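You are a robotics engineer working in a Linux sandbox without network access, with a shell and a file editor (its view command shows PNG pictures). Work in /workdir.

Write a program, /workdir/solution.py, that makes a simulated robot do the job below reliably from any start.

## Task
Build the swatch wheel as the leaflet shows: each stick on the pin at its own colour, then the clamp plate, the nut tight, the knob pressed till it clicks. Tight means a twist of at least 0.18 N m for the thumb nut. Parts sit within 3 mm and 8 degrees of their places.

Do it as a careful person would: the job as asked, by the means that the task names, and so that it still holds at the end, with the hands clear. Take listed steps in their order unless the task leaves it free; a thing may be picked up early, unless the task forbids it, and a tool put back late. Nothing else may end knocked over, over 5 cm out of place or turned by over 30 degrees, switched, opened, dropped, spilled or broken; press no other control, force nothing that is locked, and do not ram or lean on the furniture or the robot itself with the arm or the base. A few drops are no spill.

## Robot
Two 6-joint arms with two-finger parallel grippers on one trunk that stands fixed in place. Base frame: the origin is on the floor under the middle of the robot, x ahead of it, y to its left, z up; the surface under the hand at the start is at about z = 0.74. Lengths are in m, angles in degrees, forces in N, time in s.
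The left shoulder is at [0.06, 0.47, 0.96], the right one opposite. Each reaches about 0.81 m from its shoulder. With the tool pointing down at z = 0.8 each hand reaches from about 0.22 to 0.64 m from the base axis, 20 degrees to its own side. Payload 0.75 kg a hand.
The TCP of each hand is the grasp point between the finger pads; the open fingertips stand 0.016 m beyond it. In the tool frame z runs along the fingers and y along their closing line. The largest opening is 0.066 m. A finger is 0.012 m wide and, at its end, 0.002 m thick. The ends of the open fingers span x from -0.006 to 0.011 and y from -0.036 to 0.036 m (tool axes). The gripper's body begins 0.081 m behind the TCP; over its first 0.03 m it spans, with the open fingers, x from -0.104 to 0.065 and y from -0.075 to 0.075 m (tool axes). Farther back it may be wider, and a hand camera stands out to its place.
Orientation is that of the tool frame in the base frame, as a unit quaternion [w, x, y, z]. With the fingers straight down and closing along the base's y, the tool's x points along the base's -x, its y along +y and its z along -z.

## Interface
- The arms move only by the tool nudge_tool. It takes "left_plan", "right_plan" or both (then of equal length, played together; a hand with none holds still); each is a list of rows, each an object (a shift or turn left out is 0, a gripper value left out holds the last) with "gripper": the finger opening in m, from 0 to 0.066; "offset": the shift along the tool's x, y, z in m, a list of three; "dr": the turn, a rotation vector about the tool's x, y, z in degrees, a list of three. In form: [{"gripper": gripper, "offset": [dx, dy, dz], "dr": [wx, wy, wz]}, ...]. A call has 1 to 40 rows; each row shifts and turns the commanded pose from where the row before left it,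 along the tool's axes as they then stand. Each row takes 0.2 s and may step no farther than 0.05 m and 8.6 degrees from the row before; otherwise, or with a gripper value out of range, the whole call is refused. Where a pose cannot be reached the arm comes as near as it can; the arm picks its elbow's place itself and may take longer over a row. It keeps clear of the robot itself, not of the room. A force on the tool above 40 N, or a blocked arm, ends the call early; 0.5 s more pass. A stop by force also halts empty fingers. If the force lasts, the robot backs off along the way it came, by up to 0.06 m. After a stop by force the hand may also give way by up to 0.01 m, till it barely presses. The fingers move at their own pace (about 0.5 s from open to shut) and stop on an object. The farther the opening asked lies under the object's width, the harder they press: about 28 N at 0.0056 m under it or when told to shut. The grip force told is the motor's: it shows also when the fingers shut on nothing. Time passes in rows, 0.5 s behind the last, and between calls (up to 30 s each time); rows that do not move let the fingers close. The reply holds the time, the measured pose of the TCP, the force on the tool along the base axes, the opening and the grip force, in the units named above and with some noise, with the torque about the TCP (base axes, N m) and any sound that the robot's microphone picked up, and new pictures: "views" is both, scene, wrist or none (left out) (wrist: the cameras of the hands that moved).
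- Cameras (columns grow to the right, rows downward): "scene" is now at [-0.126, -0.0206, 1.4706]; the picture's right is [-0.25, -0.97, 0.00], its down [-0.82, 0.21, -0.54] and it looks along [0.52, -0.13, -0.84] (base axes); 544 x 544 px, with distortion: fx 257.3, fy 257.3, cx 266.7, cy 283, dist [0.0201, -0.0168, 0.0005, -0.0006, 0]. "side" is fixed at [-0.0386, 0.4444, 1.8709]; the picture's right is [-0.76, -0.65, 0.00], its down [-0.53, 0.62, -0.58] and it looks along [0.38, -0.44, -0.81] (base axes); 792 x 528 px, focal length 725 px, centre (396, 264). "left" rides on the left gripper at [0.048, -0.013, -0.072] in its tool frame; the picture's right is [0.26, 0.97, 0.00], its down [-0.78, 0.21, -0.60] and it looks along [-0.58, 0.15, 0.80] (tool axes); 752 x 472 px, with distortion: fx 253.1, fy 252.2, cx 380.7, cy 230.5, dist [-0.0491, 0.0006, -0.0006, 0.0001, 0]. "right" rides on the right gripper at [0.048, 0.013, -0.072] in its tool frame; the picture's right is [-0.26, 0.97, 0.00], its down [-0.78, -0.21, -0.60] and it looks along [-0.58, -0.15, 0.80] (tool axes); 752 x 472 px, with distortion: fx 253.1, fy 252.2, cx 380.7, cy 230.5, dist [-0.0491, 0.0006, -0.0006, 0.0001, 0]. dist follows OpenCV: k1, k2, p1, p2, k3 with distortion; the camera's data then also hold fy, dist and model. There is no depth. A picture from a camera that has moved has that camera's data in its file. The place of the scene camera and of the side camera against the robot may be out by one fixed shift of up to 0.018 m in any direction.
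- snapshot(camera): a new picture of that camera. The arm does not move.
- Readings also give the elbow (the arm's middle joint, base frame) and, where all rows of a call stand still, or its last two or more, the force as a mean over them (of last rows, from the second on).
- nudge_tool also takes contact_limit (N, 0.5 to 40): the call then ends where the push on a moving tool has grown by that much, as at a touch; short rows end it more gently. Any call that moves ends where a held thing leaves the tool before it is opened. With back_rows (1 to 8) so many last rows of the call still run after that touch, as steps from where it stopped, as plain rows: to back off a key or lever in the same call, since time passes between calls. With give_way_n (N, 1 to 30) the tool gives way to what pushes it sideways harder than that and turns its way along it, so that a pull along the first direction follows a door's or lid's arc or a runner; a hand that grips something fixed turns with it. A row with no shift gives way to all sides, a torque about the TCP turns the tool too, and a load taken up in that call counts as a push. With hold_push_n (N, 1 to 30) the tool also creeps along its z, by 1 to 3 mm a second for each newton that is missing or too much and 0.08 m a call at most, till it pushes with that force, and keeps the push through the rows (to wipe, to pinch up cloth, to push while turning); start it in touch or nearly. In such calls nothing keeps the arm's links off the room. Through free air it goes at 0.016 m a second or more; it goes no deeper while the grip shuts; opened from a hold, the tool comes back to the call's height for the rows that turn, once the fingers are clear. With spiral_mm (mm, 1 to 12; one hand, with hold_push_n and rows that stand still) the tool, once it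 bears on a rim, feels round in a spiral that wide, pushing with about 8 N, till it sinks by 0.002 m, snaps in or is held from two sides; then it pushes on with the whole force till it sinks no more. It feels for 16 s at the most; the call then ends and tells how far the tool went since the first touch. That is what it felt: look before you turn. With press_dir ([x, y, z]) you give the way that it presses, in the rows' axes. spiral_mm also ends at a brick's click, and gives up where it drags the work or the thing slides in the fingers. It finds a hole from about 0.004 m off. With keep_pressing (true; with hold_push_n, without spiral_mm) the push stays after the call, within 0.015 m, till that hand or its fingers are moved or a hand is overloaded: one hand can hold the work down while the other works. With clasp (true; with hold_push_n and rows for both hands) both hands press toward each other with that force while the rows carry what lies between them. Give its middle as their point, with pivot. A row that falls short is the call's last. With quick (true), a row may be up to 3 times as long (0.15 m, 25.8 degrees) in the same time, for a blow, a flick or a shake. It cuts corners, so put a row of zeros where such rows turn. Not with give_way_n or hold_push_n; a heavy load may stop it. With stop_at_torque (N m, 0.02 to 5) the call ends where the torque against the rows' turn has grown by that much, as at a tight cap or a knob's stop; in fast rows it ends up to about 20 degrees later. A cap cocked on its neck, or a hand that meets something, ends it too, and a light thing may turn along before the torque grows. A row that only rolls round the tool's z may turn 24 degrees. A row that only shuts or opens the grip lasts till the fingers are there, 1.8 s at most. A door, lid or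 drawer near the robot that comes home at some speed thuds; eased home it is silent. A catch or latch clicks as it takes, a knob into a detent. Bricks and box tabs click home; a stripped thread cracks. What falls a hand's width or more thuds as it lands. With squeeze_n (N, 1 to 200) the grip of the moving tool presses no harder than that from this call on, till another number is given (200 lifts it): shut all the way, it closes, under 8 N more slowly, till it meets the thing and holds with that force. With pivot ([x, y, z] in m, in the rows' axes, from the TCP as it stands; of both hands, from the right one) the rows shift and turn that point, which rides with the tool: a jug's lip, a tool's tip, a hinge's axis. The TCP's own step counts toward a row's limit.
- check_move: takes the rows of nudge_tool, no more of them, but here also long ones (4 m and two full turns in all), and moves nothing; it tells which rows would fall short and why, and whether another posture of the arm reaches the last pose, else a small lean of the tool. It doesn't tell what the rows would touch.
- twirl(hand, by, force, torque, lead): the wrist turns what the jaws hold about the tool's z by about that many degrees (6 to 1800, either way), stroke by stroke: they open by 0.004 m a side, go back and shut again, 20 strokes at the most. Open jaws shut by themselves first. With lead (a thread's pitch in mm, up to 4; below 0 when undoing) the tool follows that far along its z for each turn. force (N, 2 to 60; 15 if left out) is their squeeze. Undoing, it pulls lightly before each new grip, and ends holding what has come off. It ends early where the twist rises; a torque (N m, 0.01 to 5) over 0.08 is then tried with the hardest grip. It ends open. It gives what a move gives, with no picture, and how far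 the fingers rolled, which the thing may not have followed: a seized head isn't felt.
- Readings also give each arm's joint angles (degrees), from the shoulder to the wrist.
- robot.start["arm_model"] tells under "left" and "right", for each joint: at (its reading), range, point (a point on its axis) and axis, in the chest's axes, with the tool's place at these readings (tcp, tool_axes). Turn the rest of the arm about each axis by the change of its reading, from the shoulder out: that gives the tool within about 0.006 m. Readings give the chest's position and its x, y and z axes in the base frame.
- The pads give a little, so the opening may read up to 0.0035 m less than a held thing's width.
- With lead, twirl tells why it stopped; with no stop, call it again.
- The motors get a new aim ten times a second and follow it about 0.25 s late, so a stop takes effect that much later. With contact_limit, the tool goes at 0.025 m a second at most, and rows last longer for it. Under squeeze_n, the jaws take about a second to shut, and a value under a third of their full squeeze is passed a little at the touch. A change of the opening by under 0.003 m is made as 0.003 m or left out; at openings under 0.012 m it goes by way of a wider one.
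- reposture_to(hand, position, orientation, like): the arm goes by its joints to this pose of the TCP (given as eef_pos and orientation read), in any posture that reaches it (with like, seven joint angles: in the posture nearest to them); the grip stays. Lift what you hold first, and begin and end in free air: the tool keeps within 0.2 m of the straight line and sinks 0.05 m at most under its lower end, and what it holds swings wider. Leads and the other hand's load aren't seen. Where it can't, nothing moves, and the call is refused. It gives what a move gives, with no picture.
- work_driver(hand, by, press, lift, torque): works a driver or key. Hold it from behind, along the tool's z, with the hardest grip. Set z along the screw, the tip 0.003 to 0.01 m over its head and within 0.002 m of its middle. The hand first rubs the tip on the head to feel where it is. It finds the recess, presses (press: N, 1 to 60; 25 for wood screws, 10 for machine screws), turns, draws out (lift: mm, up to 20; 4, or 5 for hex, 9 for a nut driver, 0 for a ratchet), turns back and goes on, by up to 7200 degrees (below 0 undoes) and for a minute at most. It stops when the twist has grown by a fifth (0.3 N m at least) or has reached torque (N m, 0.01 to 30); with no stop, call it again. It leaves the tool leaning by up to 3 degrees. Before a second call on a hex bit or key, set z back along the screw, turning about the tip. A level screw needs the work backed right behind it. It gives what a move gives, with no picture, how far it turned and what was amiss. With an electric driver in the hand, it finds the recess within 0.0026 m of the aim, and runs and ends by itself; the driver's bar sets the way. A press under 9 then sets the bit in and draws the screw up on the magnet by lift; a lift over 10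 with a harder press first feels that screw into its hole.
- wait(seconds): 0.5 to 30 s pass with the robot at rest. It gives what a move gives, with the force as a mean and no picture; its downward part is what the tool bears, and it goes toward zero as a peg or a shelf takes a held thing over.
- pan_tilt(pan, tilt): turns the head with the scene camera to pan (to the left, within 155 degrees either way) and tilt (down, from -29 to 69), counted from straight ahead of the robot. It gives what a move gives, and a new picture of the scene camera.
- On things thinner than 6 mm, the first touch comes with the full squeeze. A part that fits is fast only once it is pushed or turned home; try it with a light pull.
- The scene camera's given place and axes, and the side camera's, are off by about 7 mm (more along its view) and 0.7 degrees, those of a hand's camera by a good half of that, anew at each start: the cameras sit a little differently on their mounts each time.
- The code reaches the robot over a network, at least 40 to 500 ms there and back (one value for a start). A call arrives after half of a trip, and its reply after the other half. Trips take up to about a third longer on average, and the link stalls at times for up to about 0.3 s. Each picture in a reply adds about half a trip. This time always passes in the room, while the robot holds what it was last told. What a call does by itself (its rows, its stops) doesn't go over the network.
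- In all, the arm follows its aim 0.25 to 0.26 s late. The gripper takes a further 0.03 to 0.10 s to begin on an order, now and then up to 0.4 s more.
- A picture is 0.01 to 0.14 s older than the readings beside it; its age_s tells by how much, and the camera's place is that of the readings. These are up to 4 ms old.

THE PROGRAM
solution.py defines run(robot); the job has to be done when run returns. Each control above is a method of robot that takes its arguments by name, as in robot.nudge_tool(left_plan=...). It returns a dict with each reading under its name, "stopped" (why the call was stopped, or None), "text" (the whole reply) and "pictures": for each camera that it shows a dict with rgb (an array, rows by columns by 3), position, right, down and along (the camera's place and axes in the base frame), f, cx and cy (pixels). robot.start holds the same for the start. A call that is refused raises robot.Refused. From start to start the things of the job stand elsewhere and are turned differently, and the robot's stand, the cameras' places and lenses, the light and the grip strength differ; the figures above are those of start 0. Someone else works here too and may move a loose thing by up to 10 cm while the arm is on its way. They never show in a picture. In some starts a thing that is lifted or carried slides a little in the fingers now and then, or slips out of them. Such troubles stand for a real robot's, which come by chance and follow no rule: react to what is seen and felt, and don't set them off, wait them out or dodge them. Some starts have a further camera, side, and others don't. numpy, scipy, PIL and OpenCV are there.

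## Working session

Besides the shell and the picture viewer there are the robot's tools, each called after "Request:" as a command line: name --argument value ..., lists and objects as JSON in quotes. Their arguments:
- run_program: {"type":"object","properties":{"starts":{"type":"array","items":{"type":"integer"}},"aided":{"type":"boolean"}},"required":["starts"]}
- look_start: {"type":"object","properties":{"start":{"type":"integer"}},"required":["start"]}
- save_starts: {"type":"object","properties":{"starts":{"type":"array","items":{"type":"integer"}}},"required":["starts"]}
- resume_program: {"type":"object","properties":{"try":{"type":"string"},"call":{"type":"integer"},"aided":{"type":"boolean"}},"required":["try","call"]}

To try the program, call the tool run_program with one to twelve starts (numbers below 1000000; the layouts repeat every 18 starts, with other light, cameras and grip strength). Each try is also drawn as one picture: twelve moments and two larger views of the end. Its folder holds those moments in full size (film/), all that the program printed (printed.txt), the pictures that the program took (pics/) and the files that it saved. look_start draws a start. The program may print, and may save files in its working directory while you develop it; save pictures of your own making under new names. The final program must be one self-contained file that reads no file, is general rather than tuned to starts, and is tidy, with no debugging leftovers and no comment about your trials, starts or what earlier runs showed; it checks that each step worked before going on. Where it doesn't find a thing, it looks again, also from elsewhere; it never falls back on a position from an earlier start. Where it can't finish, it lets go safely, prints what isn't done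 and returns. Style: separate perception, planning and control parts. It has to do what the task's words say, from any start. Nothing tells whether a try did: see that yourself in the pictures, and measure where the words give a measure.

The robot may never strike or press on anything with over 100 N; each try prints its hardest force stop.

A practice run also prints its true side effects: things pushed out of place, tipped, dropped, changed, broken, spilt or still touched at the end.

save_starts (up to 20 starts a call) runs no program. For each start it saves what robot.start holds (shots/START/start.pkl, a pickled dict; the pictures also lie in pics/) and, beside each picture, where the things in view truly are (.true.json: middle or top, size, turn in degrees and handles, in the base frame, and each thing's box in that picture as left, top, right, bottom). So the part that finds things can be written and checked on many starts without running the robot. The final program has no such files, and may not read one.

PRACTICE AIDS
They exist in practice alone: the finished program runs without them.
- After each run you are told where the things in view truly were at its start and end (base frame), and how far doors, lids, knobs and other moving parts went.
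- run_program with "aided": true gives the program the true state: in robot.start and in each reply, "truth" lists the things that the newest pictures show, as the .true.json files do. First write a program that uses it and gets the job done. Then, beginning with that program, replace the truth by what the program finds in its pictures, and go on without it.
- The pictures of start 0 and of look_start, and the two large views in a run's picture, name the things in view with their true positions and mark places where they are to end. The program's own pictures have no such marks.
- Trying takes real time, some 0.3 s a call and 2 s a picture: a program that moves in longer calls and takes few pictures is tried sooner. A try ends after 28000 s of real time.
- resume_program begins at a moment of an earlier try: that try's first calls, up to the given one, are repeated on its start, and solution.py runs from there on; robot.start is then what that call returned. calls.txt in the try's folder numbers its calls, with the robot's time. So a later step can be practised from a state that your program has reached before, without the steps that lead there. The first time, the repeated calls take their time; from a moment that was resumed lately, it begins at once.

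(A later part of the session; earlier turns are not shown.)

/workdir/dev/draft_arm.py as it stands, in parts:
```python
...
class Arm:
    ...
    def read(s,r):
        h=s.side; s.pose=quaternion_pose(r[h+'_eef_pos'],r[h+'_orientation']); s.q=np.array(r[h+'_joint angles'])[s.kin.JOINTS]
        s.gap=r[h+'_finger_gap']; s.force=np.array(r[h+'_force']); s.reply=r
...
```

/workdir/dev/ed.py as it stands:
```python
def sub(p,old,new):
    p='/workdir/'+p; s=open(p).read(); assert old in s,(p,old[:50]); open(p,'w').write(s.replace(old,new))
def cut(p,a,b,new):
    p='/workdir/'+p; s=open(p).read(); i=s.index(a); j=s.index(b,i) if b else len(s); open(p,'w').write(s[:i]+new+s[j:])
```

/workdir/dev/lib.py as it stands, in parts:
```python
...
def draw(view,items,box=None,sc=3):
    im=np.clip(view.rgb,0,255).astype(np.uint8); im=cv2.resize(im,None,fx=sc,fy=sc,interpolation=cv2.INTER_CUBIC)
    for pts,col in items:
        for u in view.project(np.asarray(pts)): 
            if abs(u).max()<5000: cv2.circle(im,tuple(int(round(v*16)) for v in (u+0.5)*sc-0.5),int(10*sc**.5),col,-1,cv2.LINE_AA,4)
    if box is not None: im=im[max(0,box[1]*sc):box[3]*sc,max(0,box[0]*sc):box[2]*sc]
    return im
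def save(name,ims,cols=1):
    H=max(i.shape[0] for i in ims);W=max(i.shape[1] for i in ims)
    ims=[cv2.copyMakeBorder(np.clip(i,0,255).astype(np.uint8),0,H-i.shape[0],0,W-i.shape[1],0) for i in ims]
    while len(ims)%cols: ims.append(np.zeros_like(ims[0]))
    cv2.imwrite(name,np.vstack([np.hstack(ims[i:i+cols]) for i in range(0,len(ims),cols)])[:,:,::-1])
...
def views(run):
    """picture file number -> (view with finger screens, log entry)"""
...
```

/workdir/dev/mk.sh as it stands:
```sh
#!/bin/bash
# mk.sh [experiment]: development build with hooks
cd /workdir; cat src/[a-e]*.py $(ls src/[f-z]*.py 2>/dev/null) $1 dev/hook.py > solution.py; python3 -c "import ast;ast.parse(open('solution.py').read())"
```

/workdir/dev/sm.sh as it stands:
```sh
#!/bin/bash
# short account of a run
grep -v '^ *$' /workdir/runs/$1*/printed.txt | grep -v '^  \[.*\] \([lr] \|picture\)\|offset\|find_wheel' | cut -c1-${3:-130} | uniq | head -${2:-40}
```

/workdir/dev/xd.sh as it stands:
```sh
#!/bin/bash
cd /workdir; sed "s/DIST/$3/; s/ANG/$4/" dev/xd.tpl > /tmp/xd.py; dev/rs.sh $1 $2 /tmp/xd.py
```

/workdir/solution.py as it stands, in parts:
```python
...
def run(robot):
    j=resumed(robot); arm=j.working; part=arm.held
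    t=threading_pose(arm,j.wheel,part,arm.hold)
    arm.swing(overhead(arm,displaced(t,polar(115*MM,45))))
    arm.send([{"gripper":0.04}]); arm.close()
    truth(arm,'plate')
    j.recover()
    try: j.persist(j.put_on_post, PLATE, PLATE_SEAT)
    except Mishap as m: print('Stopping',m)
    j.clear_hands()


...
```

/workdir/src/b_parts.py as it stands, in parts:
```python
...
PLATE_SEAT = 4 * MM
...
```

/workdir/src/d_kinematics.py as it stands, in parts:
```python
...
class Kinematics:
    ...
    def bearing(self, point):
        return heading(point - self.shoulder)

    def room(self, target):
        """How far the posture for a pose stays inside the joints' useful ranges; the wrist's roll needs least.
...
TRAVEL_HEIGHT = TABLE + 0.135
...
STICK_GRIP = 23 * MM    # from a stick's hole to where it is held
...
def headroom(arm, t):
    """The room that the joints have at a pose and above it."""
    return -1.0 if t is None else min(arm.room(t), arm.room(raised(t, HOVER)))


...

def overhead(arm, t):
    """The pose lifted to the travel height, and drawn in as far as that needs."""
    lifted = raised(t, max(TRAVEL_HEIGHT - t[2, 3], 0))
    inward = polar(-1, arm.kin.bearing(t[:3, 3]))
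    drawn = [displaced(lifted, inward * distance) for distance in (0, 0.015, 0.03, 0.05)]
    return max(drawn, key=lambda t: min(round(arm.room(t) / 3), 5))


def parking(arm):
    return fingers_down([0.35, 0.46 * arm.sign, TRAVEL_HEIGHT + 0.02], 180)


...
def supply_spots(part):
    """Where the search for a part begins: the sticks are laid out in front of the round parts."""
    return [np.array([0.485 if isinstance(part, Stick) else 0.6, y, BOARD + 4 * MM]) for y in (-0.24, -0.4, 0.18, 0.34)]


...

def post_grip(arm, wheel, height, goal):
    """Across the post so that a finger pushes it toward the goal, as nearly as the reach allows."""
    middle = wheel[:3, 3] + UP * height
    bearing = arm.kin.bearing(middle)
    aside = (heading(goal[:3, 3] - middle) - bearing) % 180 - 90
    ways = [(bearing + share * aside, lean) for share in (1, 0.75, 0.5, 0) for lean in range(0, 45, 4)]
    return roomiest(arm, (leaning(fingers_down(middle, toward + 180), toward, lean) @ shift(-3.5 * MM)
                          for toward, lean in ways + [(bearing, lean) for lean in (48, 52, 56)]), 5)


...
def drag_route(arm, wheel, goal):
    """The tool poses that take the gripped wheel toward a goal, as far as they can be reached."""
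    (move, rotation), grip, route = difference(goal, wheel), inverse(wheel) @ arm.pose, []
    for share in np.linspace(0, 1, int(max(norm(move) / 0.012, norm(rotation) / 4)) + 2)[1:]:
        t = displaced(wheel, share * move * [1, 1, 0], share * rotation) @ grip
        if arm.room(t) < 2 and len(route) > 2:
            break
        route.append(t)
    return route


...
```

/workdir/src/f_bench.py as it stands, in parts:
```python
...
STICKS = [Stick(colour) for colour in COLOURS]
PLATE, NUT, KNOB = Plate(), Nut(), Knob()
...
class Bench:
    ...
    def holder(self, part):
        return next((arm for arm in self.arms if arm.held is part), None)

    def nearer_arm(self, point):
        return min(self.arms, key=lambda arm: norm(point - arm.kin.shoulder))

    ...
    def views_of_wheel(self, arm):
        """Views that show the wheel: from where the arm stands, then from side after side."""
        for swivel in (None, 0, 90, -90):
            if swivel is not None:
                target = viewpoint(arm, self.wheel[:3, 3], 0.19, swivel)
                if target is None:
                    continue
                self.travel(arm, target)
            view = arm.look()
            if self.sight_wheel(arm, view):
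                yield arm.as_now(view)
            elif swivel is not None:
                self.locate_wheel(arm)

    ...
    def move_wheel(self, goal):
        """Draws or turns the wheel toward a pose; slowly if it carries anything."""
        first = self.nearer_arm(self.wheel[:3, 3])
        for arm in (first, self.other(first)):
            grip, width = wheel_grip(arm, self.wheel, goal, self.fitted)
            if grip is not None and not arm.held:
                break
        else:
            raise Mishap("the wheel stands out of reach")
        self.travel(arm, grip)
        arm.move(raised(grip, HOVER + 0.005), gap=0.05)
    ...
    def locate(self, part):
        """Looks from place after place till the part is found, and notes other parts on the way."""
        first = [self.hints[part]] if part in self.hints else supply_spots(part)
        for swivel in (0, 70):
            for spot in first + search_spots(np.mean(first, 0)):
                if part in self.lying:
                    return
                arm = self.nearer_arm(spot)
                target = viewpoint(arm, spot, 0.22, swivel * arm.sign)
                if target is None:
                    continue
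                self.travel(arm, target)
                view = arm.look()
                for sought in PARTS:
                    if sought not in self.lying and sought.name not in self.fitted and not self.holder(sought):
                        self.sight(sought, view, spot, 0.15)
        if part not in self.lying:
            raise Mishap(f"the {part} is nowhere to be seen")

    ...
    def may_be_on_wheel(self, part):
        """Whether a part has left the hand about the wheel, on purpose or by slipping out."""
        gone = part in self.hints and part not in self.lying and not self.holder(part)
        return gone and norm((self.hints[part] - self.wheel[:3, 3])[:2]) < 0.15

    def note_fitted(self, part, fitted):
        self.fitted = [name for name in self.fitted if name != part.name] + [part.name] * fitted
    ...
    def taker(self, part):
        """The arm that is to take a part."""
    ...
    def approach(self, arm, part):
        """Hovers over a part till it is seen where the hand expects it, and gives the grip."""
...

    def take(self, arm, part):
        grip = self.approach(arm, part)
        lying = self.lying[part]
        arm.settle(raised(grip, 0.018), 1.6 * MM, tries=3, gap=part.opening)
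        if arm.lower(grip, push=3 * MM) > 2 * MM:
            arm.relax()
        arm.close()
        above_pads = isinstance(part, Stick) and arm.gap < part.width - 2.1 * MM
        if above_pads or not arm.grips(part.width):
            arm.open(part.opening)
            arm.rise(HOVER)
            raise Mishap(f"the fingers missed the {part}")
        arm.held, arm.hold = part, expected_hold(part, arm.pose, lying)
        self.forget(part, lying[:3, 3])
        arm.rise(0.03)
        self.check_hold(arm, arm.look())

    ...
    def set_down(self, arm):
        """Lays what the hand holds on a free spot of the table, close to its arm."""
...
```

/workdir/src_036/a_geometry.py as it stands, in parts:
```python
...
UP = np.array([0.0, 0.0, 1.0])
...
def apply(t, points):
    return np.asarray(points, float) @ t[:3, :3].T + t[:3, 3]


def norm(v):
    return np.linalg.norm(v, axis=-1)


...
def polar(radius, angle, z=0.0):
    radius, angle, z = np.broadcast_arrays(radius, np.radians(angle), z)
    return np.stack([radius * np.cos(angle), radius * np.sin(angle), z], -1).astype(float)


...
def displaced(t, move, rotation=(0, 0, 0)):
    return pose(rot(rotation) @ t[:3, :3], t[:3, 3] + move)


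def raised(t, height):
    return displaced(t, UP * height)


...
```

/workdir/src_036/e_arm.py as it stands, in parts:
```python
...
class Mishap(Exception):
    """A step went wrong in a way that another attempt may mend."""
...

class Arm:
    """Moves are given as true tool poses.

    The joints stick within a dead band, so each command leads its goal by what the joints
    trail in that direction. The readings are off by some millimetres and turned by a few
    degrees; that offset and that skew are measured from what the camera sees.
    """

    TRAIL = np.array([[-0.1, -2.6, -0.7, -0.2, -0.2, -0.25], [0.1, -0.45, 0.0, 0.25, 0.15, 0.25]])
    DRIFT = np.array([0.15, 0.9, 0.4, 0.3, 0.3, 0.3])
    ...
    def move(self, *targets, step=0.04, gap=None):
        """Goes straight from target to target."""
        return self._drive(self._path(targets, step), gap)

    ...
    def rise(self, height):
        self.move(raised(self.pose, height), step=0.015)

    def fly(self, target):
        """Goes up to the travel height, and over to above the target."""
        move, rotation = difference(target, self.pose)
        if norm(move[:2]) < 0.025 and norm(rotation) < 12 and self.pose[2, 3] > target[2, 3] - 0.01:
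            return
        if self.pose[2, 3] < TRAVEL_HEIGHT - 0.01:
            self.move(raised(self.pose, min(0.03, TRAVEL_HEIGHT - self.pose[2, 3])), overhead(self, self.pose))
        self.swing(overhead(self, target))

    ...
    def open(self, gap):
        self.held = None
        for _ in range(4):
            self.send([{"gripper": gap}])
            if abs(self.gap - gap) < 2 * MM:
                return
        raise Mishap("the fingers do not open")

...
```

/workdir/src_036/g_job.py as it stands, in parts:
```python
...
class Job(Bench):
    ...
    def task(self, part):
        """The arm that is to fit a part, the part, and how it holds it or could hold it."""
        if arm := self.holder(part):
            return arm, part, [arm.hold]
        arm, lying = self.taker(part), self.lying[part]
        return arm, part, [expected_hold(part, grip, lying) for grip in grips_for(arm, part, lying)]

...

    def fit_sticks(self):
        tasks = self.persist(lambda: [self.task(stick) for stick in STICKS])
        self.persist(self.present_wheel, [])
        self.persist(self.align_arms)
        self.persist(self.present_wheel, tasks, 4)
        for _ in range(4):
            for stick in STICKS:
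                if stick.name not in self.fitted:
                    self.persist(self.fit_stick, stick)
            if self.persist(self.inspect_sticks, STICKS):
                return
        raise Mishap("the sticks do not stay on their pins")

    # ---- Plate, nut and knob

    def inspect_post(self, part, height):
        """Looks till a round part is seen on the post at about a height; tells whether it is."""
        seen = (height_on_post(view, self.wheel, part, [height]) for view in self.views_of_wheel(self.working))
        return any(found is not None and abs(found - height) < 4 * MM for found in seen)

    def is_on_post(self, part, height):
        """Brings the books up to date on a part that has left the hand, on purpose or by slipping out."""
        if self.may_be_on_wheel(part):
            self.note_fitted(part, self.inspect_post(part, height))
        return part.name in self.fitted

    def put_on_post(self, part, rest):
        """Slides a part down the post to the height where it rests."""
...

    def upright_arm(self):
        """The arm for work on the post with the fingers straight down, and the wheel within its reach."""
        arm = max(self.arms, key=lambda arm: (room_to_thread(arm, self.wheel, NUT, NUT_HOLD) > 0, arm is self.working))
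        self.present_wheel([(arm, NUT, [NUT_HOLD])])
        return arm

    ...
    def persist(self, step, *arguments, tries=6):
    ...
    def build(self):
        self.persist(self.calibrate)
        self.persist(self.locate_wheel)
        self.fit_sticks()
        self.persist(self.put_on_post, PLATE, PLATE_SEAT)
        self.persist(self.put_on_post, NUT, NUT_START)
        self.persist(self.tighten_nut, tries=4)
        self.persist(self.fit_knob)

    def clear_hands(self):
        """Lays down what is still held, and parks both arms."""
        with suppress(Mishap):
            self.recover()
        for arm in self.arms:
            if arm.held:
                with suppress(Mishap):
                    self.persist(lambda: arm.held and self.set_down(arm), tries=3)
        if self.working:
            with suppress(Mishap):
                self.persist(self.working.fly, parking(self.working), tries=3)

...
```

```bash
cd /workdir && for r in 027_start47 027_start65 029_start95 036_start136; do echo == $r; grep -B6 "Trying again: stopped" runs/$r/printed.txt | grep '^  \[[0-9]* ' | cut -c1-60; done
```

```text
== 027_start47
  [374 736] l 2 [607.4 151.5 774.2] e [ 0.1 -0.2 -0.3  0.   
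  [375 737] l 1 [606.8 151.1 773.4] e [ 0.  -0.4 -0.1  0.  -
  [376 739] l 4 [604.8 152.4 795.7] e [ 0.  -3.3 -0.6 -0.1 -
  [378 743] l 5 [592.6 160.4 871.8] e [0. 0. 0. 0. 0. 0.] q 
== 027_start65
  [364 626] l 1 [606.5 150.7 772.5] e [ 0.1 -0.2 -0.6 -0.2  
  [365 627] l 4 [605.4 150.6 796.6] e [ 0.  -3.2 -0.6 -0.   
  [367 630] l 5 [604.1 151.5 868. ] e [ 0.  -3.  -1.1 -0.1  
  [368 632] l repost [465.   34.9 881. ] e None q [47 42 63 
== 029_start95
  [417 755] l 2 [607.8 268.2 771.9] e [ 0.  -0.5  0.1  0.2 -
  [418 756] l 1 [607.5 267.8 771.8] e [ 0.1 -0.4 -0.1 -0.1 -
  [419 758] l 4 [606.1 268.3 793.9] e [ 0.  -3.7 -0.1  0.1 -
  [421 763] l 5 [605.9 268.  867.8] e [0. 0. 0. 0. 0. 0.] q 
== 036_start136
  [406 561] l 5 [620.1 353.5 771.6] e [ 0.  -0.8  0.4  0.2 -
  [407 563] l 1 [620.6 353.1 770.6] e [ 0.  -0.8  0.3  0.1 -
  [408 564] l 4 [618.9 353.6 795.7] e [ 0.1 -3.1 -0.8  0.1  
  [410 567] l 4 [618.8 352.7 872.5] e [0. 0. 0. 0. 0. 0.] q 
```

```bash
cd /workdir && python3 - <<'E'
exec(open('dev/ed.py').read())
cut('src/g_job.py','    def fit_sticks(self):','    # ---- Plate, nut','''    def prepare_wheel(self):
        tasks = self.persist(lambda: [self.task(stick) for stick in STICKS])
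        self.persist(self.present_wheel, [])
        self.persist(self.align_arms)
        self.persist(self.present_wheel, tasks, 4)

    def fit_sticks(self):
        for left in reversed(range(5)):
            loose = [stick for stick in STICKS if stick.name not in self.fitted]
            if not loose:
                return
            if not left:
                raise Mishap("the sticks do not stay on their pins")
            for stick in loose:
                self.persist(self.fit_stick, stick)
            self.persist(self.inspect_sticks, STICKS)

''')
sub('src/g_job.py','''    def upright_arm(self):''','''    def fit_plate(self):
        """A plate that has fallen on the wheel is laid aside first, since it may have thrown sticks off."""
        if self.may_be_on_wheel(PLATE) and not self.is_on_post(PLATE, PLATE_SEAT):
            self.persist(self.lay_aside, PLATE)
            self.persist(self.inspect_sticks, STICKS)
        self.fit_sticks()
        self.put_on_post(PLATE, PLATE_SEAT)

    def upright_arm(self):''')
sub('src/g_job.py','''        self.fit_sticks()
        self.persist(self.put_on_post, PLATE, PLATE_SEAT)''','''        self.prepare_wheel()
        self.fit_sticks()
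        self.persist(self.fit_plate)''')
sub('src/g_job.py','''self.persist(lambda: arm.held and self.set_down(arm), tries=3)''','''self.persist(lambda: arm.held and self.set_down(arm), tries=3)''')
sub('src/f_bench.py','[:2]) < 0.15\n\n    def note','[:2]) < 0.16\n\n    def note')
sub('src/f_bench.py','''    def take(self, arm, part):
        grip = self.approach(arm, part)
''','''    def take(self, arm, part):
        for _ in range(3):
            if (goal := uncovering(self.wheel, part, self.lying[part])) is not None:
                self.move_wheel(goal)
        grip = self.approach(arm, part)
''')
open('src/f_bench.py','a').write('''
    def lay_aside(self, part):
        if not self.holder(part):
            self.take(self.taker(part), part)
        self.set_down(self.holder(part))
''')
sub('src/d_kinematics.py','''def post_grip(''','''def uncovering(wheel, part, t):
    """Where to draw the wheel if a part has fallen under it or its sticks; else None."""
    away = wheel[:3, 3] - apply(t, (STICK_GRIP * isinstance(part, Stick), 0, 0))
    if away[2] < 0.03 or norm(away[:2]) > 0.13:
        return None
    return displaced(wheel, [0, np.copysign(np.sqrt(0.15 ** 2 - away[0] ** 2), away[1]) - away[1], 0])


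def post_grip(''')
E
tail -12 src/f_bench.py; sed -i 's/j.persist(j.put_on_post, PLATE, PLATE_SEAT)/j.persist(j.fit_plate)/' dev/xd.tpl; dev/xd.sh 034_start120 440 115 45
```

```text
        arm.arrive(raised(target, 0.02))
        arm.feel_down(raised(target, -8 * MM))
        arm.relax()
        t = arm.pose @ arm.hold
        self.lying[part] = flat(t[:3, 3], heading(t[:3, 0]))
        arm.open(part.opening)
        arm.rise(HOVER)

    def lay_aside(self, part):
        if not self.holder(part):
            self.take(self.taker(part), part)
        self.set_down(self.holder(part))
```

Request:
resume_program --try "034_start120" --call 440 --aided true

```text
start 120: the program ran to its end; ended at 7153 s after 5001 calls; force stops 0; side effects: none; picture: runs/039_start120/film.png
truly, at the start (base frame, m): swatch wheel base middle [0.57, -0.039, 0.784], turned 162.0 degrees; swatch stick middle [0.506, -0.27, 0.759], turned -179.0 degrees; swatch stick middle [0.495, 0.293, 0.759], turned -177.0 degrees; swatch stick middle [0.504, -0.2, 0.759], turned -179.0 degrees; swatch stick middle [0.499, 0.223, 0.759], turned -177.0 degrees; swatch stick middle [0.507, -0.34, 0.759], turned -179.0 degrees; swatch stick middle [0.493, 0.328, 0.759], turned -177.0 degrees; swatch stick middle [0.505, -0.235, 0.759], turned -179.0 degrees; swatch stick middle [0.501, 0.188, 0.759], turned -177.0 degrees; swatch stick middle [0.506, -0.305, 0.759], turned -179.0 degrees; swatch stick middle [0.497, 0.258, 0.759], turned -177.0 degrees; clamp plate middle [0.613, 0.29, 0.756], turned 98.0 degrees; thumb nut middle [0.614, -0.207, 0.752], turned 21.0 degrees; gem knob middle [0.578, -0.276, 0.758], turned 7.0 degrees; left swatch board middle [0.546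, 0.261, 0.748], turned -87.0 degrees; right swatch board middle [0.555, -0.269, 0.748], turned -89.0 degrees
truly, at the end (base frame, m): swatch wheel base middle [0.31, -0.031, 0.784], turned 161.0 degrees; swatch stick middle [0.288, -0.096, 0.786], turned -109.0 degrees; swatch stick middle [0.254, -0.07, 0.786], turned -145.0 degrees; swatch stick middle [0.24, -0.029, 0.786], turned 179.0 degrees; swatch stick middle [0.255, 0.011, 0.786], turned 143.0 degrees; swatch stick middle [0.289, 0.035, 0.786], turned 107.0 degrees; swatch stick middle [0.332, 0.035, 0.786], turned 72.0 degrees; swatch stick middle [0.415, -0.054, 0.743], turned -3.0 degrees; swatch stick middle [0.379, -0.031, 0.786], turned 1.0 degrees; swatch stick middle [0.366, -0.071, 0.786], turned -36.0 degrees; swatch stick middle [0.331, -0.096, 0.786], turned -72.0 degrees; clamp plate middle [0.372, 0.265, 0.75], turned 61.0 degrees; thumb nut middle [0.614, -0.207, 0.752], turned 21.0 degrees; gem knob middle [0.578, -0.276, 0.758], turned 7.0 degrees; right swatch board middle [0.555, -0.269, 0.748], turned -89.0 degrees; left swatch board middle [0.546, 0.261, 0.748], turned -87.0 degrees
 66.1 0 tw -0.01
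  [5429] picture
  [5430 7138] l repost [380.6 507.4 891.5] e None q [ -9   3 120   5  58  63] F [0.3, 0.7, -4.7] g 66.1 0 tw -0.01
  [5431] picture
  [5432 7140] l repost [499.3 507.1 887.7] e None q [-7 23 91  4 67 65] F [-10.3, -1.2, 0.1] g 66.1 0 tw -0.03
  [5433] picture
  [5434 7142] l repost [352.5 459.9 901.1] e None q [ -1  -3 126   5  58  -4] F [8.7, 2.1, -0.6] g 66.1 0 tw -0.03
  [5435 7144] r repost [ 606.6 -499.8  887.2] e None q [-3 43 58 -1 79 69] F [-18.2, 2.3, -2.0] g 66.1 0 tw 0.02
  [5436] picture
  [5437 7147] r repost [ 351.8 -461.1  899.9] e None q [  2  -5 129  -1  54   2] F [9.2, 0.4, -0.3] g 66.1 0 tw 0.02
  [5438 7149] l repost [609.9 506.9 885.6] e None q [-5 47 50  4 85 66] F [-17.9, -2.5, -2.1] g 66.1 0 tw -0.00
  [5439] picture
Stopping the purple stick is nowhere to be seen
# recover
  [5440 7151] l 1 [610.  507.1 885.6] e [-0.1 -0.5 -0.7 -0.1  0.1  0.1] q [-5 47 50  4 85 67] F [-18.3, -1.5, -1.5] g 66.1 0 tw -0.04
  [5441 7153] l repost [352.3 459.5 901.3] e None q [ -1  -4 126   5  58  -5] F [9.0, 0.5, 0.4] g 66.1 0 tw -0.01
cpu 720
```

```bash
cd /workdir; python3 - <<'E'
exec(open('dev/ed.py').read())
sub('src/e_arm.py','''class Arm:
    """Moves''','''class DeadEnd(Mishap):
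    """All attempts at a step went wrong."""


class Arm:
    """Moves''')
sub('src/g_job.py','''                if not left:
                    raise
''','''                if not left or isinstance(mishap, DeadEnd):
                    raise DeadEnd(mishap) from None
''')
sub('src/f_bench.py','''        """Looks from place after place till the part is found, and notes other parts on the way."""
        first = [self.hints[part]] if part in self.hints else supply_spots(part)
        for swivel in (0, 70):
''','''        """Looks from place after place till the part is found, and notes other parts on the way.

        If it was lost about the wheel, that is drawn aside for the second round.
        """
        first = [self.hints[part]] if part in self.hints else supply_spots(part)
        for swivel in (0, 70):
            if swivel and self.may_be_on_wheel(part):
                self.move_wheel(displaced(self.wheel, [0, -np.copysign(0.12, self.wheel[1, 3]) - self.wheel[1, 3], 0]))
''')
E
dev/sm.sh 039 30; rm -rf runs/039*/pics; dev/xd.sh 034_start120 440 115 45
```

```text
      TRUE clamp plate [0.4, 0.086, 0.75] yaw 47.0 tilt 0 [0.74, 0.759]
# recover
    height_on_post clamp plate -> None
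    find clamp plate [306.1   0.5 746. ] -> [398.9  89.7 744.3] tilt(0.2 0.1) yaw 4.8 s0.92 n99
# take left clamp plate
# move_wheel
    find clamp plate [398.9  89.7 744.3] -> [398.9  91.2 741.5] tilt(-0.3 -0.4) yaw 5.8 s0.97 n105
    held_pose clamp plate False -> [ 3.9  0.2 25.4] tilt(-0.1 -0.5) yaw 126.3
# set_down left
# inspect_sticks
    stick_at_seat red -> None
    stick_at_seat orange -> [285.1 -41.5 790.3] tilt(-6.9 -4.8) yaw -148.2 22.785831597741634
    stick_at_seat yellow -> None
    stick_at_seat green -> None
    stick_at_seat teal -> None
    stick_at_seat blue -> [320.4   7.5 790. ] tilt(2.9 8.2) yaw 70.2 5.155867516841475
    stick_at_seat purple -> None
    stick_at_seat pink -> [344.3 -22.7 789.8] tilt(8.7 -0.3) yaw -3.7 16.567047283641585
    stick_at_seat brown -> [338.4 -43.6 789.8] tilt(7.1 -5.4) yaw -38.3 17.438157463346993
    stick_at_seat black -> [319.2 -56.5 789.8] tilt(2.6 -8.6) yaw -71.7 12.903250131008384
    stick_at_seat red -> None
    stick_at_seat yellow -> None
    stick_at_seat green -> [284.1  -6.3 790.5] tilt(-6.9 5.4) yaw 140.6 8.895868602998107
    stick_at_seat teal -> [298.8   7.2 790.2] tilt(-2.4 8.5) yaw 105.7 23.625737891605752
    stick_at_seat purple -> None
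    stick_at_seat red -> [300.5 -56.2 791. ] tilt(-3.0 -8.4) yaw -111.5 15.423880249381062
    stick_at_seat yellow -> None
    stick_at_seat purple -> None
# fit_stick yellow
# inspect_sticks
```

Request:
resume_program --try "034_start120" --call 440 --aided true

```text
start 120: the program ran to its end; ended at 871 s after 207 calls; force stops 0; side effects: none; picture: runs/040_start120/film.png
truly, at the start (base frame, m): swatch wheel base middle [0.57, -0.039, 0.784], turned 162.0 degrees; swatch stick middle [0.506, -0.27, 0.759], turned -179.0 degrees; swatch stick middle [0.495, 0.293, 0.759], turned -177.0 degrees; swatch stick middle [0.504, -0.2, 0.759], turned -179.0 degrees; swatch stick middle [0.499, 0.223, 0.759], turned -177.0 degrees; swatch stick middle [0.507, -0.34, 0.759], turned -179.0 degrees; swatch stick middle [0.493, 0.328, 0.759], turned -177.0 degrees; swatch stick middle [0.505, -0.235, 0.759], turned -179.0 degrees; swatch stick middle [0.501, 0.188, 0.759], turned -177.0 degrees; swatch stick middle [0.506, -0.305, 0.759], turned -179.0 degrees; swatch stick middle [0.497, 0.258, 0.759], turned -177.0 degrees; clamp plate middle [0.613, 0.29, 0.756], turned 98.0 degrees; thumb nut middle [0.614, -0.207, 0.752], turned 21.0 degrees; gem knob middle [0.578, -0.276, 0.758], turned 7.0 degrees; left swatch board middle [0.546, 0.261, 0.748], turned -87.0 degrees; right swatch board middle [0.555, -0.269, 0.748], turned -89.0 degrees
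truly, at the end (base frame, m): swatch wheel base middle [0.315, 0.065, 0.784], turned 160.0 degrees; swatch stick middle [0.291, 0.0, 0.786], turned -110.0 degrees; swatch stick middle [0.257, 0.026, 0.786], turned -146.0 degrees; swatch stick middle [0.246, 0.067, 0.786], turned 179.0 degrees; swatch stick middle [0.26, 0.107, 0.786], turned 143.0 degrees; swatch stick middle [0.296, 0.131, 0.786], turned 107.0 degrees; swatch stick middle [0.339, 0.13, 0.786], turned 71.0 degrees; swatch stick middle [0.417, -0.054, 0.743], turned -4.0 degrees; swatch stick middle [0.384, 0.062, 0.786], turned -4.0 degrees; swatch stick middle [0.369, 0.022, 0.786], turned -39.0 degrees; swatch stick middle [0.333, -0.002, 0.786], turned -75.0 degrees; clamp plate middle [0.371, 0.264, 0.75], turned 61.0 degrees; thumb nut middle [0.614, -0.207, 0.752], turned 21.0 degrees; gem knob middle [0.578, -0.276, 0.758], turned 7.0 degrees; left swatch board middle [0.546, 0.261, 0.748], turned -87.0 degrees; right swatch board middle [0.555, -0.269, 0.748], turned -89.0 degrees
  0 94 65] F [-6.0, -14.2, -0.2] g 66.1 0 tw 0.02
# fit_stick purple
# inspect_sticks
  [642] picture
    find_wheel True -> [314.8  71.4 783.7] tilt(0.0 -0.0) yaw -111.6 s0.91 n219
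    stick_at_seat purple -> None
Trying again: a place is out of reach
# recover
  [643 868] r 1 [308.4  77.2 845.7] e [ 0.2  1.6 -5.6 -0.1  2.7  0.2] q [66 67 19  0 94 65] F [-5.9, -14.1, -1.0] g 66.1 0 tw 0.01
# fit_stick purple
# inspect_sticks
  [644] picture
    find_wheel True -> [314.8  71.4 783.7] tilt(0.0 -0.0) yaw -111.6 s0.91 n219
    stick_at_seat purple -> None
Stopping a place is out of reach
# recover
  [645 869] r 1 [308.4  77.2 845.7] e [ 0.2  1.6 -5.6 -0.1  2.7  0.2] q [66 67 19  0 94 65] F [-6.3, -13.7, -0.2] g 66.1 0 tw -0.04
Trying again: a place is out of reach
# recover
  [646 870] r 1 [308.4  77.2 845.7] e [ 0.2  1.6 -5.6 -0.1  2.7  0.2] q [66 67 19  0 94 65] F [-6.3, -14.9, -1.4] g 66.1 0 tw 0.04
Trying again: a place is out of reach
# recover
  [647 871] r 1 [308.4  77.2 845.7] e [ 0.2  1.6 -5.6 -0.1  2.7  0.2] q [66 67 19  0 94 65] F [-6.0, -14.3, 0.4] g 66.1 0 tw -0.00
cpu 22
```

```bash
cd /workdir && python3 - <<'E'
exec(open('dev/ed.py').read())
cut('src/d_kinematics.py','def overhead(','def parking','''def lifted(arm, t, height, enough=-10):
    """The pose raised, and drawn in as far as it takes to have enough room."""
    inward = polar(-1, arm.kin.bearing(t[:3, 3]))
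    drawn = [displaced(t, UP * height + inward * distance) for distance in (0, 0.015, 0.03, 0.05)]
    return max(drawn, key=lambda t: min(3 * round(arm.room(t) / 3), enough))


def overhead(arm, t):
    return lifted(arm, t, max(TRAVEL_HEIGHT - t[2, 3], 0), enough=15)


''')
sub('src/d_kinematics.py','if arm.room(t) < 2 and len(route) > 2','if headroom(arm, t) < 2 and len(route) > 2')
sub('src/e_arm.py','self.move(raised(self.pose, height), step=0.015)','self.move(lifted(self, self.pose, height), step=0.015)')
sub('src/e_arm.py','self.move(raised(self.pose, min(0.03,','self.move(lifted(self, self.pose, min(0.03,')
sub('src/f_bench.py','''    def nearer_arm(self, point):
        return min(self.arms, key=lambda arm: norm(point - arm.kin.shoulder))''','''    def nearer_arm(self, *points):
        return min(self.arms, key=lambda arm: norm(points - arm.kin.shoulder).max())''')
sub('src/f_bench.py','first = self.nearer_arm(self.wheel[:3, 3])','first = self.nearer_arm(self.wheel[:3, 3], goal[:3, 3])')
E
dev/xd.sh 034_start120 440 115 45
```

```text
(no output)
```

Request:
resume_program --try "034_start120" --call 440 --aided true

```text
start 120: the program ran to its end; ended at 1087 s after 351 calls; force stops 0; side effects: none; picture: runs/041_start120/film.png
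truly, at the start (base frame, m): swatch wheel base middle [0.57, -0.039, 0.784], turned 162.0 degrees; swatch stick middle [0.506, -0.27, 0.759], turned -179.0 degrees; swatch stick middle [0.495, 0.293, 0.759], turned -177.0 degrees; swatch stick middle [0.504, -0.2, 0.759], turned -179.0 degrees; swatch stick middle [0.499, 0.223, 0.759], turned -177.0 degrees; swatch stick middle [0.507, -0.34, 0.759], turned -179.0 degrees; swatch stick middle [0.493, 0.328, 0.759], turned -177.0 degrees; swatch stick middle [0.505, -0.235, 0.759], turned -179.0 degrees; swatch stick middle [0.501, 0.188, 0.759], turned -177.0 degrees; swatch stick middle [0.506, -0.305, 0.759], turned -179.0 degrees; swatch stick middle [0.497, 0.258, 0.759], turned -177.0 degrees; clamp plate middle [0.613, 0.29, 0.756], turned 98.0 degrees; thumb nut middle [0.614, -0.207, 0.752], turned 21.0 degrees; gem knob middle [0.578, -0.276, 0.758], turned 7.0 degrees; left swatch board middle [0.546, 0.261, 0.748], turned -87.0 degrees; right swatch board middle [0.555, -0.269, 0.748], turned -89.0 degrees
truly, at the end (base frame, m): swatch wheel base middle [0.314, -0.002, 0.784], turned 138.0 degrees; swatch stick middle [0.267, -0.053, 0.786], turned -133.0 degrees; swatch stick middle [0.246, -0.017, 0.786], turned -169.0 degrees; swatch stick middle [0.251, 0.025, 0.786], turned 156.0 degrees; swatch stick middle [0.279, 0.057, 0.786], turned 120.0 degrees; swatch stick middle [0.321, 0.066, 0.786], turned 85.0 degrees; swatch stick middle [0.36, 0.048, 0.786], turned 48.0 degrees; swatch stick middle [0.381, 0.012, 0.786], turned 12.0 degrees; swatch stick middle [0.377, -0.03, 0.786], turned -24.0 degrees; swatch stick middle [0.348, -0.062, 0.786], turned -60.0 degrees; swatch stick middle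 [0.307, -0.071, 0.786], turned -96.0 degrees; clamp plate middle [0.313, -0.002, 0.797], turned 36.0 degrees; thumb nut middle [0.614, -0.207, 0.752], turned 21.0 degrees; gem knob middle [0.578, -0.276, 0.758], turned 7.0 degrees; right swatch board middle [0.555, -0.269, 0.748], turned -89.0 degrees; left swatch board middle [0.546, 0.261, 0.748], turned -87.0 degrees
.5, 0.8, 3.4] g 21.0 33 tw 0.05
  [784 1079] l 2 [315.2   0.7 813.2] e [ 0.1 -0.2 -0.2  0.5  0.1 -0.2] q [59 46 65  6 70 -4] F [5.6, -7.2, 7.7] g 21.0 32 tw -0.02
  [785 1080] l 1 [313.3   0.6 812.3] e [ 0.1 -0.2 -0.5 -0.   0.1 -0.1] q [59 46 66  6 70 -5] F [0.7, -2.6, 3.5] g 30.8 0 tw -0.00
  [786 1082] l 5 [313.9   1.5 847. ] e [ 0.1 -2.6 -0.7  0.   0.1  0.2] q [59 43 64  6 74 -4] F [-0.9, 1.9, -5.4] g 30.8 0 tw -0.01
  [787 1083] l 1 [314.4   1.7 847. ] e [ 0.1 -2.6 -0.7  0.3  0.   0.2] q [59 44 64  5 74 -4] F [1.8, -2.8, -4.6] g 65.8 0 tw -0.01
  [788] picture
    find_wheel True -> [313.9   3.3 784. ] tilt(-0.1 -0.0) yaw -132.7 s0.93 n181
    height_on_post clamp plate -> 0.002153468762956301
# recover
  [789 1084] l 1 [314.4   1.7 847. ] e [ 0.1 -2.6 -0.7  0.3  0.   0.2] q [59 44 64  5 74 -4] F [3.1, -3.2, -3.7] g 65.8 0 tw -0.03
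  [790 1085] l 3 [313.7   2.9 875.8] e [ 0.1 -2.3 -1.4 -0.2  0.6  0.2] q [59 41 62  5 78 -4] F [0.1, 1.6, -4.7] g 65.8 0 tw -0.01
  [791 1087] l repost [351.7 460.1 900.6] e None q [ -1  -3 126   4  59  -4] F [8.7, -0.5, -0.6] g 65.8 0 tw 0.06
cpu 34
```

```bash
cd /workdir && grep "^#\|Trying\|Stopping\|find purple" runs/041*/printed.txt | uniq | cut -c1-130 | head -50
```

```text
# recover
# take left clamp plate
# move_wheel
# set_down left
# inspect_sticks
# fit_stick red
# inspect_sticks
# take right red
# thread right
# inspect_sticks
# fit_stick yellow
# take right yellow
# thread right
# inspect_sticks
# fit_stick purple
# inspect_sticks
# move_wheel
    find purple [301.2 -24.5 746. ] -> [369.2 -38.  743.6] tilt(-0.4 0.0) yaw -11.2 s0.99 n75
# move_wheel
# take right purple
# move_wheel
    find purple [369.2 -38.  743.6] -> [372.  -39.8 740.6] tilt(-1.5 0.3) yaw -8.6 s0.96 n73
# move_wheel
# thread right
# inspect_sticks
# put_on_post clamp plate
# take left clamp plate
# thread left
# recover
```

```bash
cd /workdir && grep "^#\|picture\|stick_at_seat \(red\|yellow\)\|find_wheel" runs/041*/printed.txt | sed -n '/set_down/,/take right red/p' | cut -c1-130 | head -30; python3 - <<'E'
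exec(open('dev/lib.py').read())
import re
V=views('runs/041_start120'); N={e['n']:k for k,(f,e) in V.src.items()}
ns=[];n=None
for l in open('runs/041_start120/printed.txt'):
    m=re.match(r'  \[(\d+)\] picture',l)
    if m: n=int(m[1])
    if 'stick_at_seat red' in l: ns.append(n)
ims=[draw(V[N[n]],[],sc=1) for n in ns[:4]]
print(ns[:4],[(t['centre'],t['tilt']) for t in V[N[ns[0]]].e['r']['truth'] if 'stick' in t['name']])
save('v/a.png',ims,2)
E
```

```text
# set_down left
# inspect_sticks
  [497] picture
    find_wheel True -> None
  [500] picture
    find_wheel False -> [301.3 -23.4 783.4] tilt(0.1 -0.1) yaw -108.4 s0.94 n227
    stick_at_seat red -> None
    stick_at_seat yellow -> None
  [502] picture
    find_wheel True -> [300.4 -25.  783.1] tilt(0.1 0.2) yaw -108.2 s0.92 n216
    stick_at_seat red -> None
    stick_at_seat yellow -> None
  [504] picture
    find_wheel True -> [302.8 -24.  783.5] tilt(-0.1 -0.0) yaw -108.2 s0.92 n216
    stick_at_seat red -> None
    stick_at_seat yellow -> None
# fit_stick red
# inspect_sticks
  [505] picture
    find_wheel True -> [302.6 -24.1 783.3] tilt(-0.1 -0.0) yaw -108.2 s0.89 n221
    stick_at_seat red -> None
  [507] picture
    find_wheel True -> [301.3 -23.6 783.3] tilt(0.1 0.0) yaw -108.5 s0.92 n237
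    stick_at_seat red -> None
  [509] picture
    find_wheel True -> [300.1 -24.4 783.1] tilt(0.1 0.1) yaw -108.1 s0.88 n227
    stick_at_seat red -> None
  [511] picture
    find_wheel True -> [302.7 -24.1 783.5] tilt(-0.1 -0.0) yaw -108.2 s0.89 n218
    stick_at_seat red -> None
[500, 502, 504, 505] [([0.281, -0.096, 0.786], 0), ([0.246, -0.071, 0.786], 0), ([0.232, -0.031, 0.786], 0), ([0.245, 0.01, 0.786], 0), ([0.279, 0.036, 0.786], 0), ([0.321, 0.036, 0.786], 0), ([0.408, -0.049, 0.743], 0), ([0.37, -0.028, 0.786], 0), ([0.358, -0.069, 0.786], 0), ([0.324, -0.095, 0.786], 0)]
```

View /workdir/v/a.png

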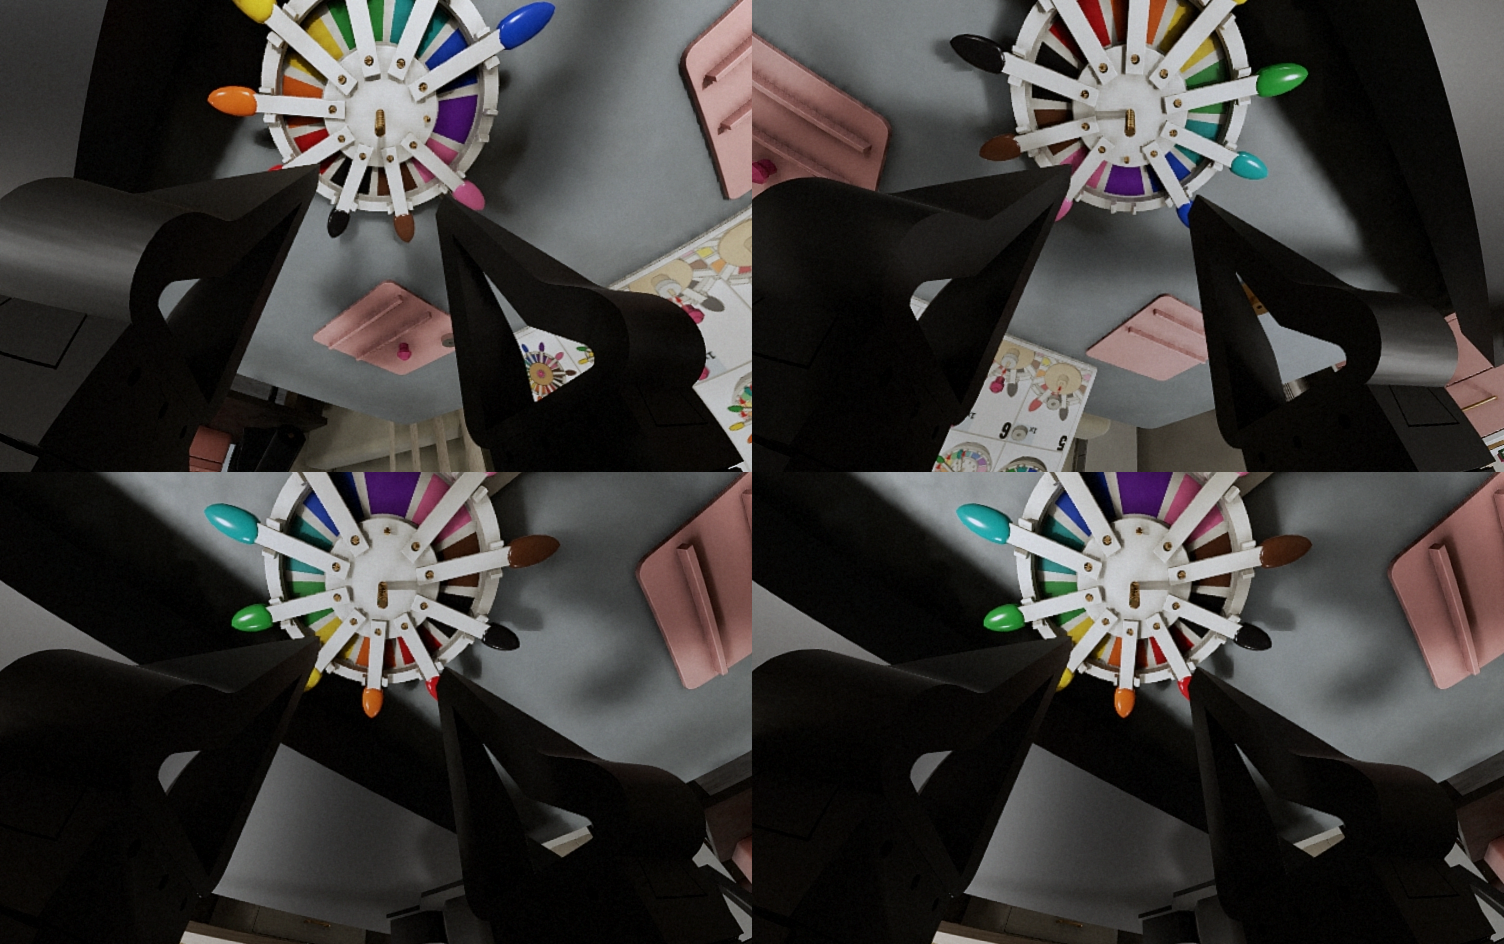

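```bash
cd /workdir && python3 - <<'E'
exec(open('dev/ed.py').read())
sub('src/f_bench.py','(None, 0, 90, -90)','(None, 0, 90, -90, 45, -45)')
E
dev/mk.sh; rm -rf src_042; cp -r src src_042; awk 'length>120{print FILENAME": "FNR}' src/*.py; df -h . | tail -1
```

```text
/dev/vda        252G  4.0G   78G   5% /
```

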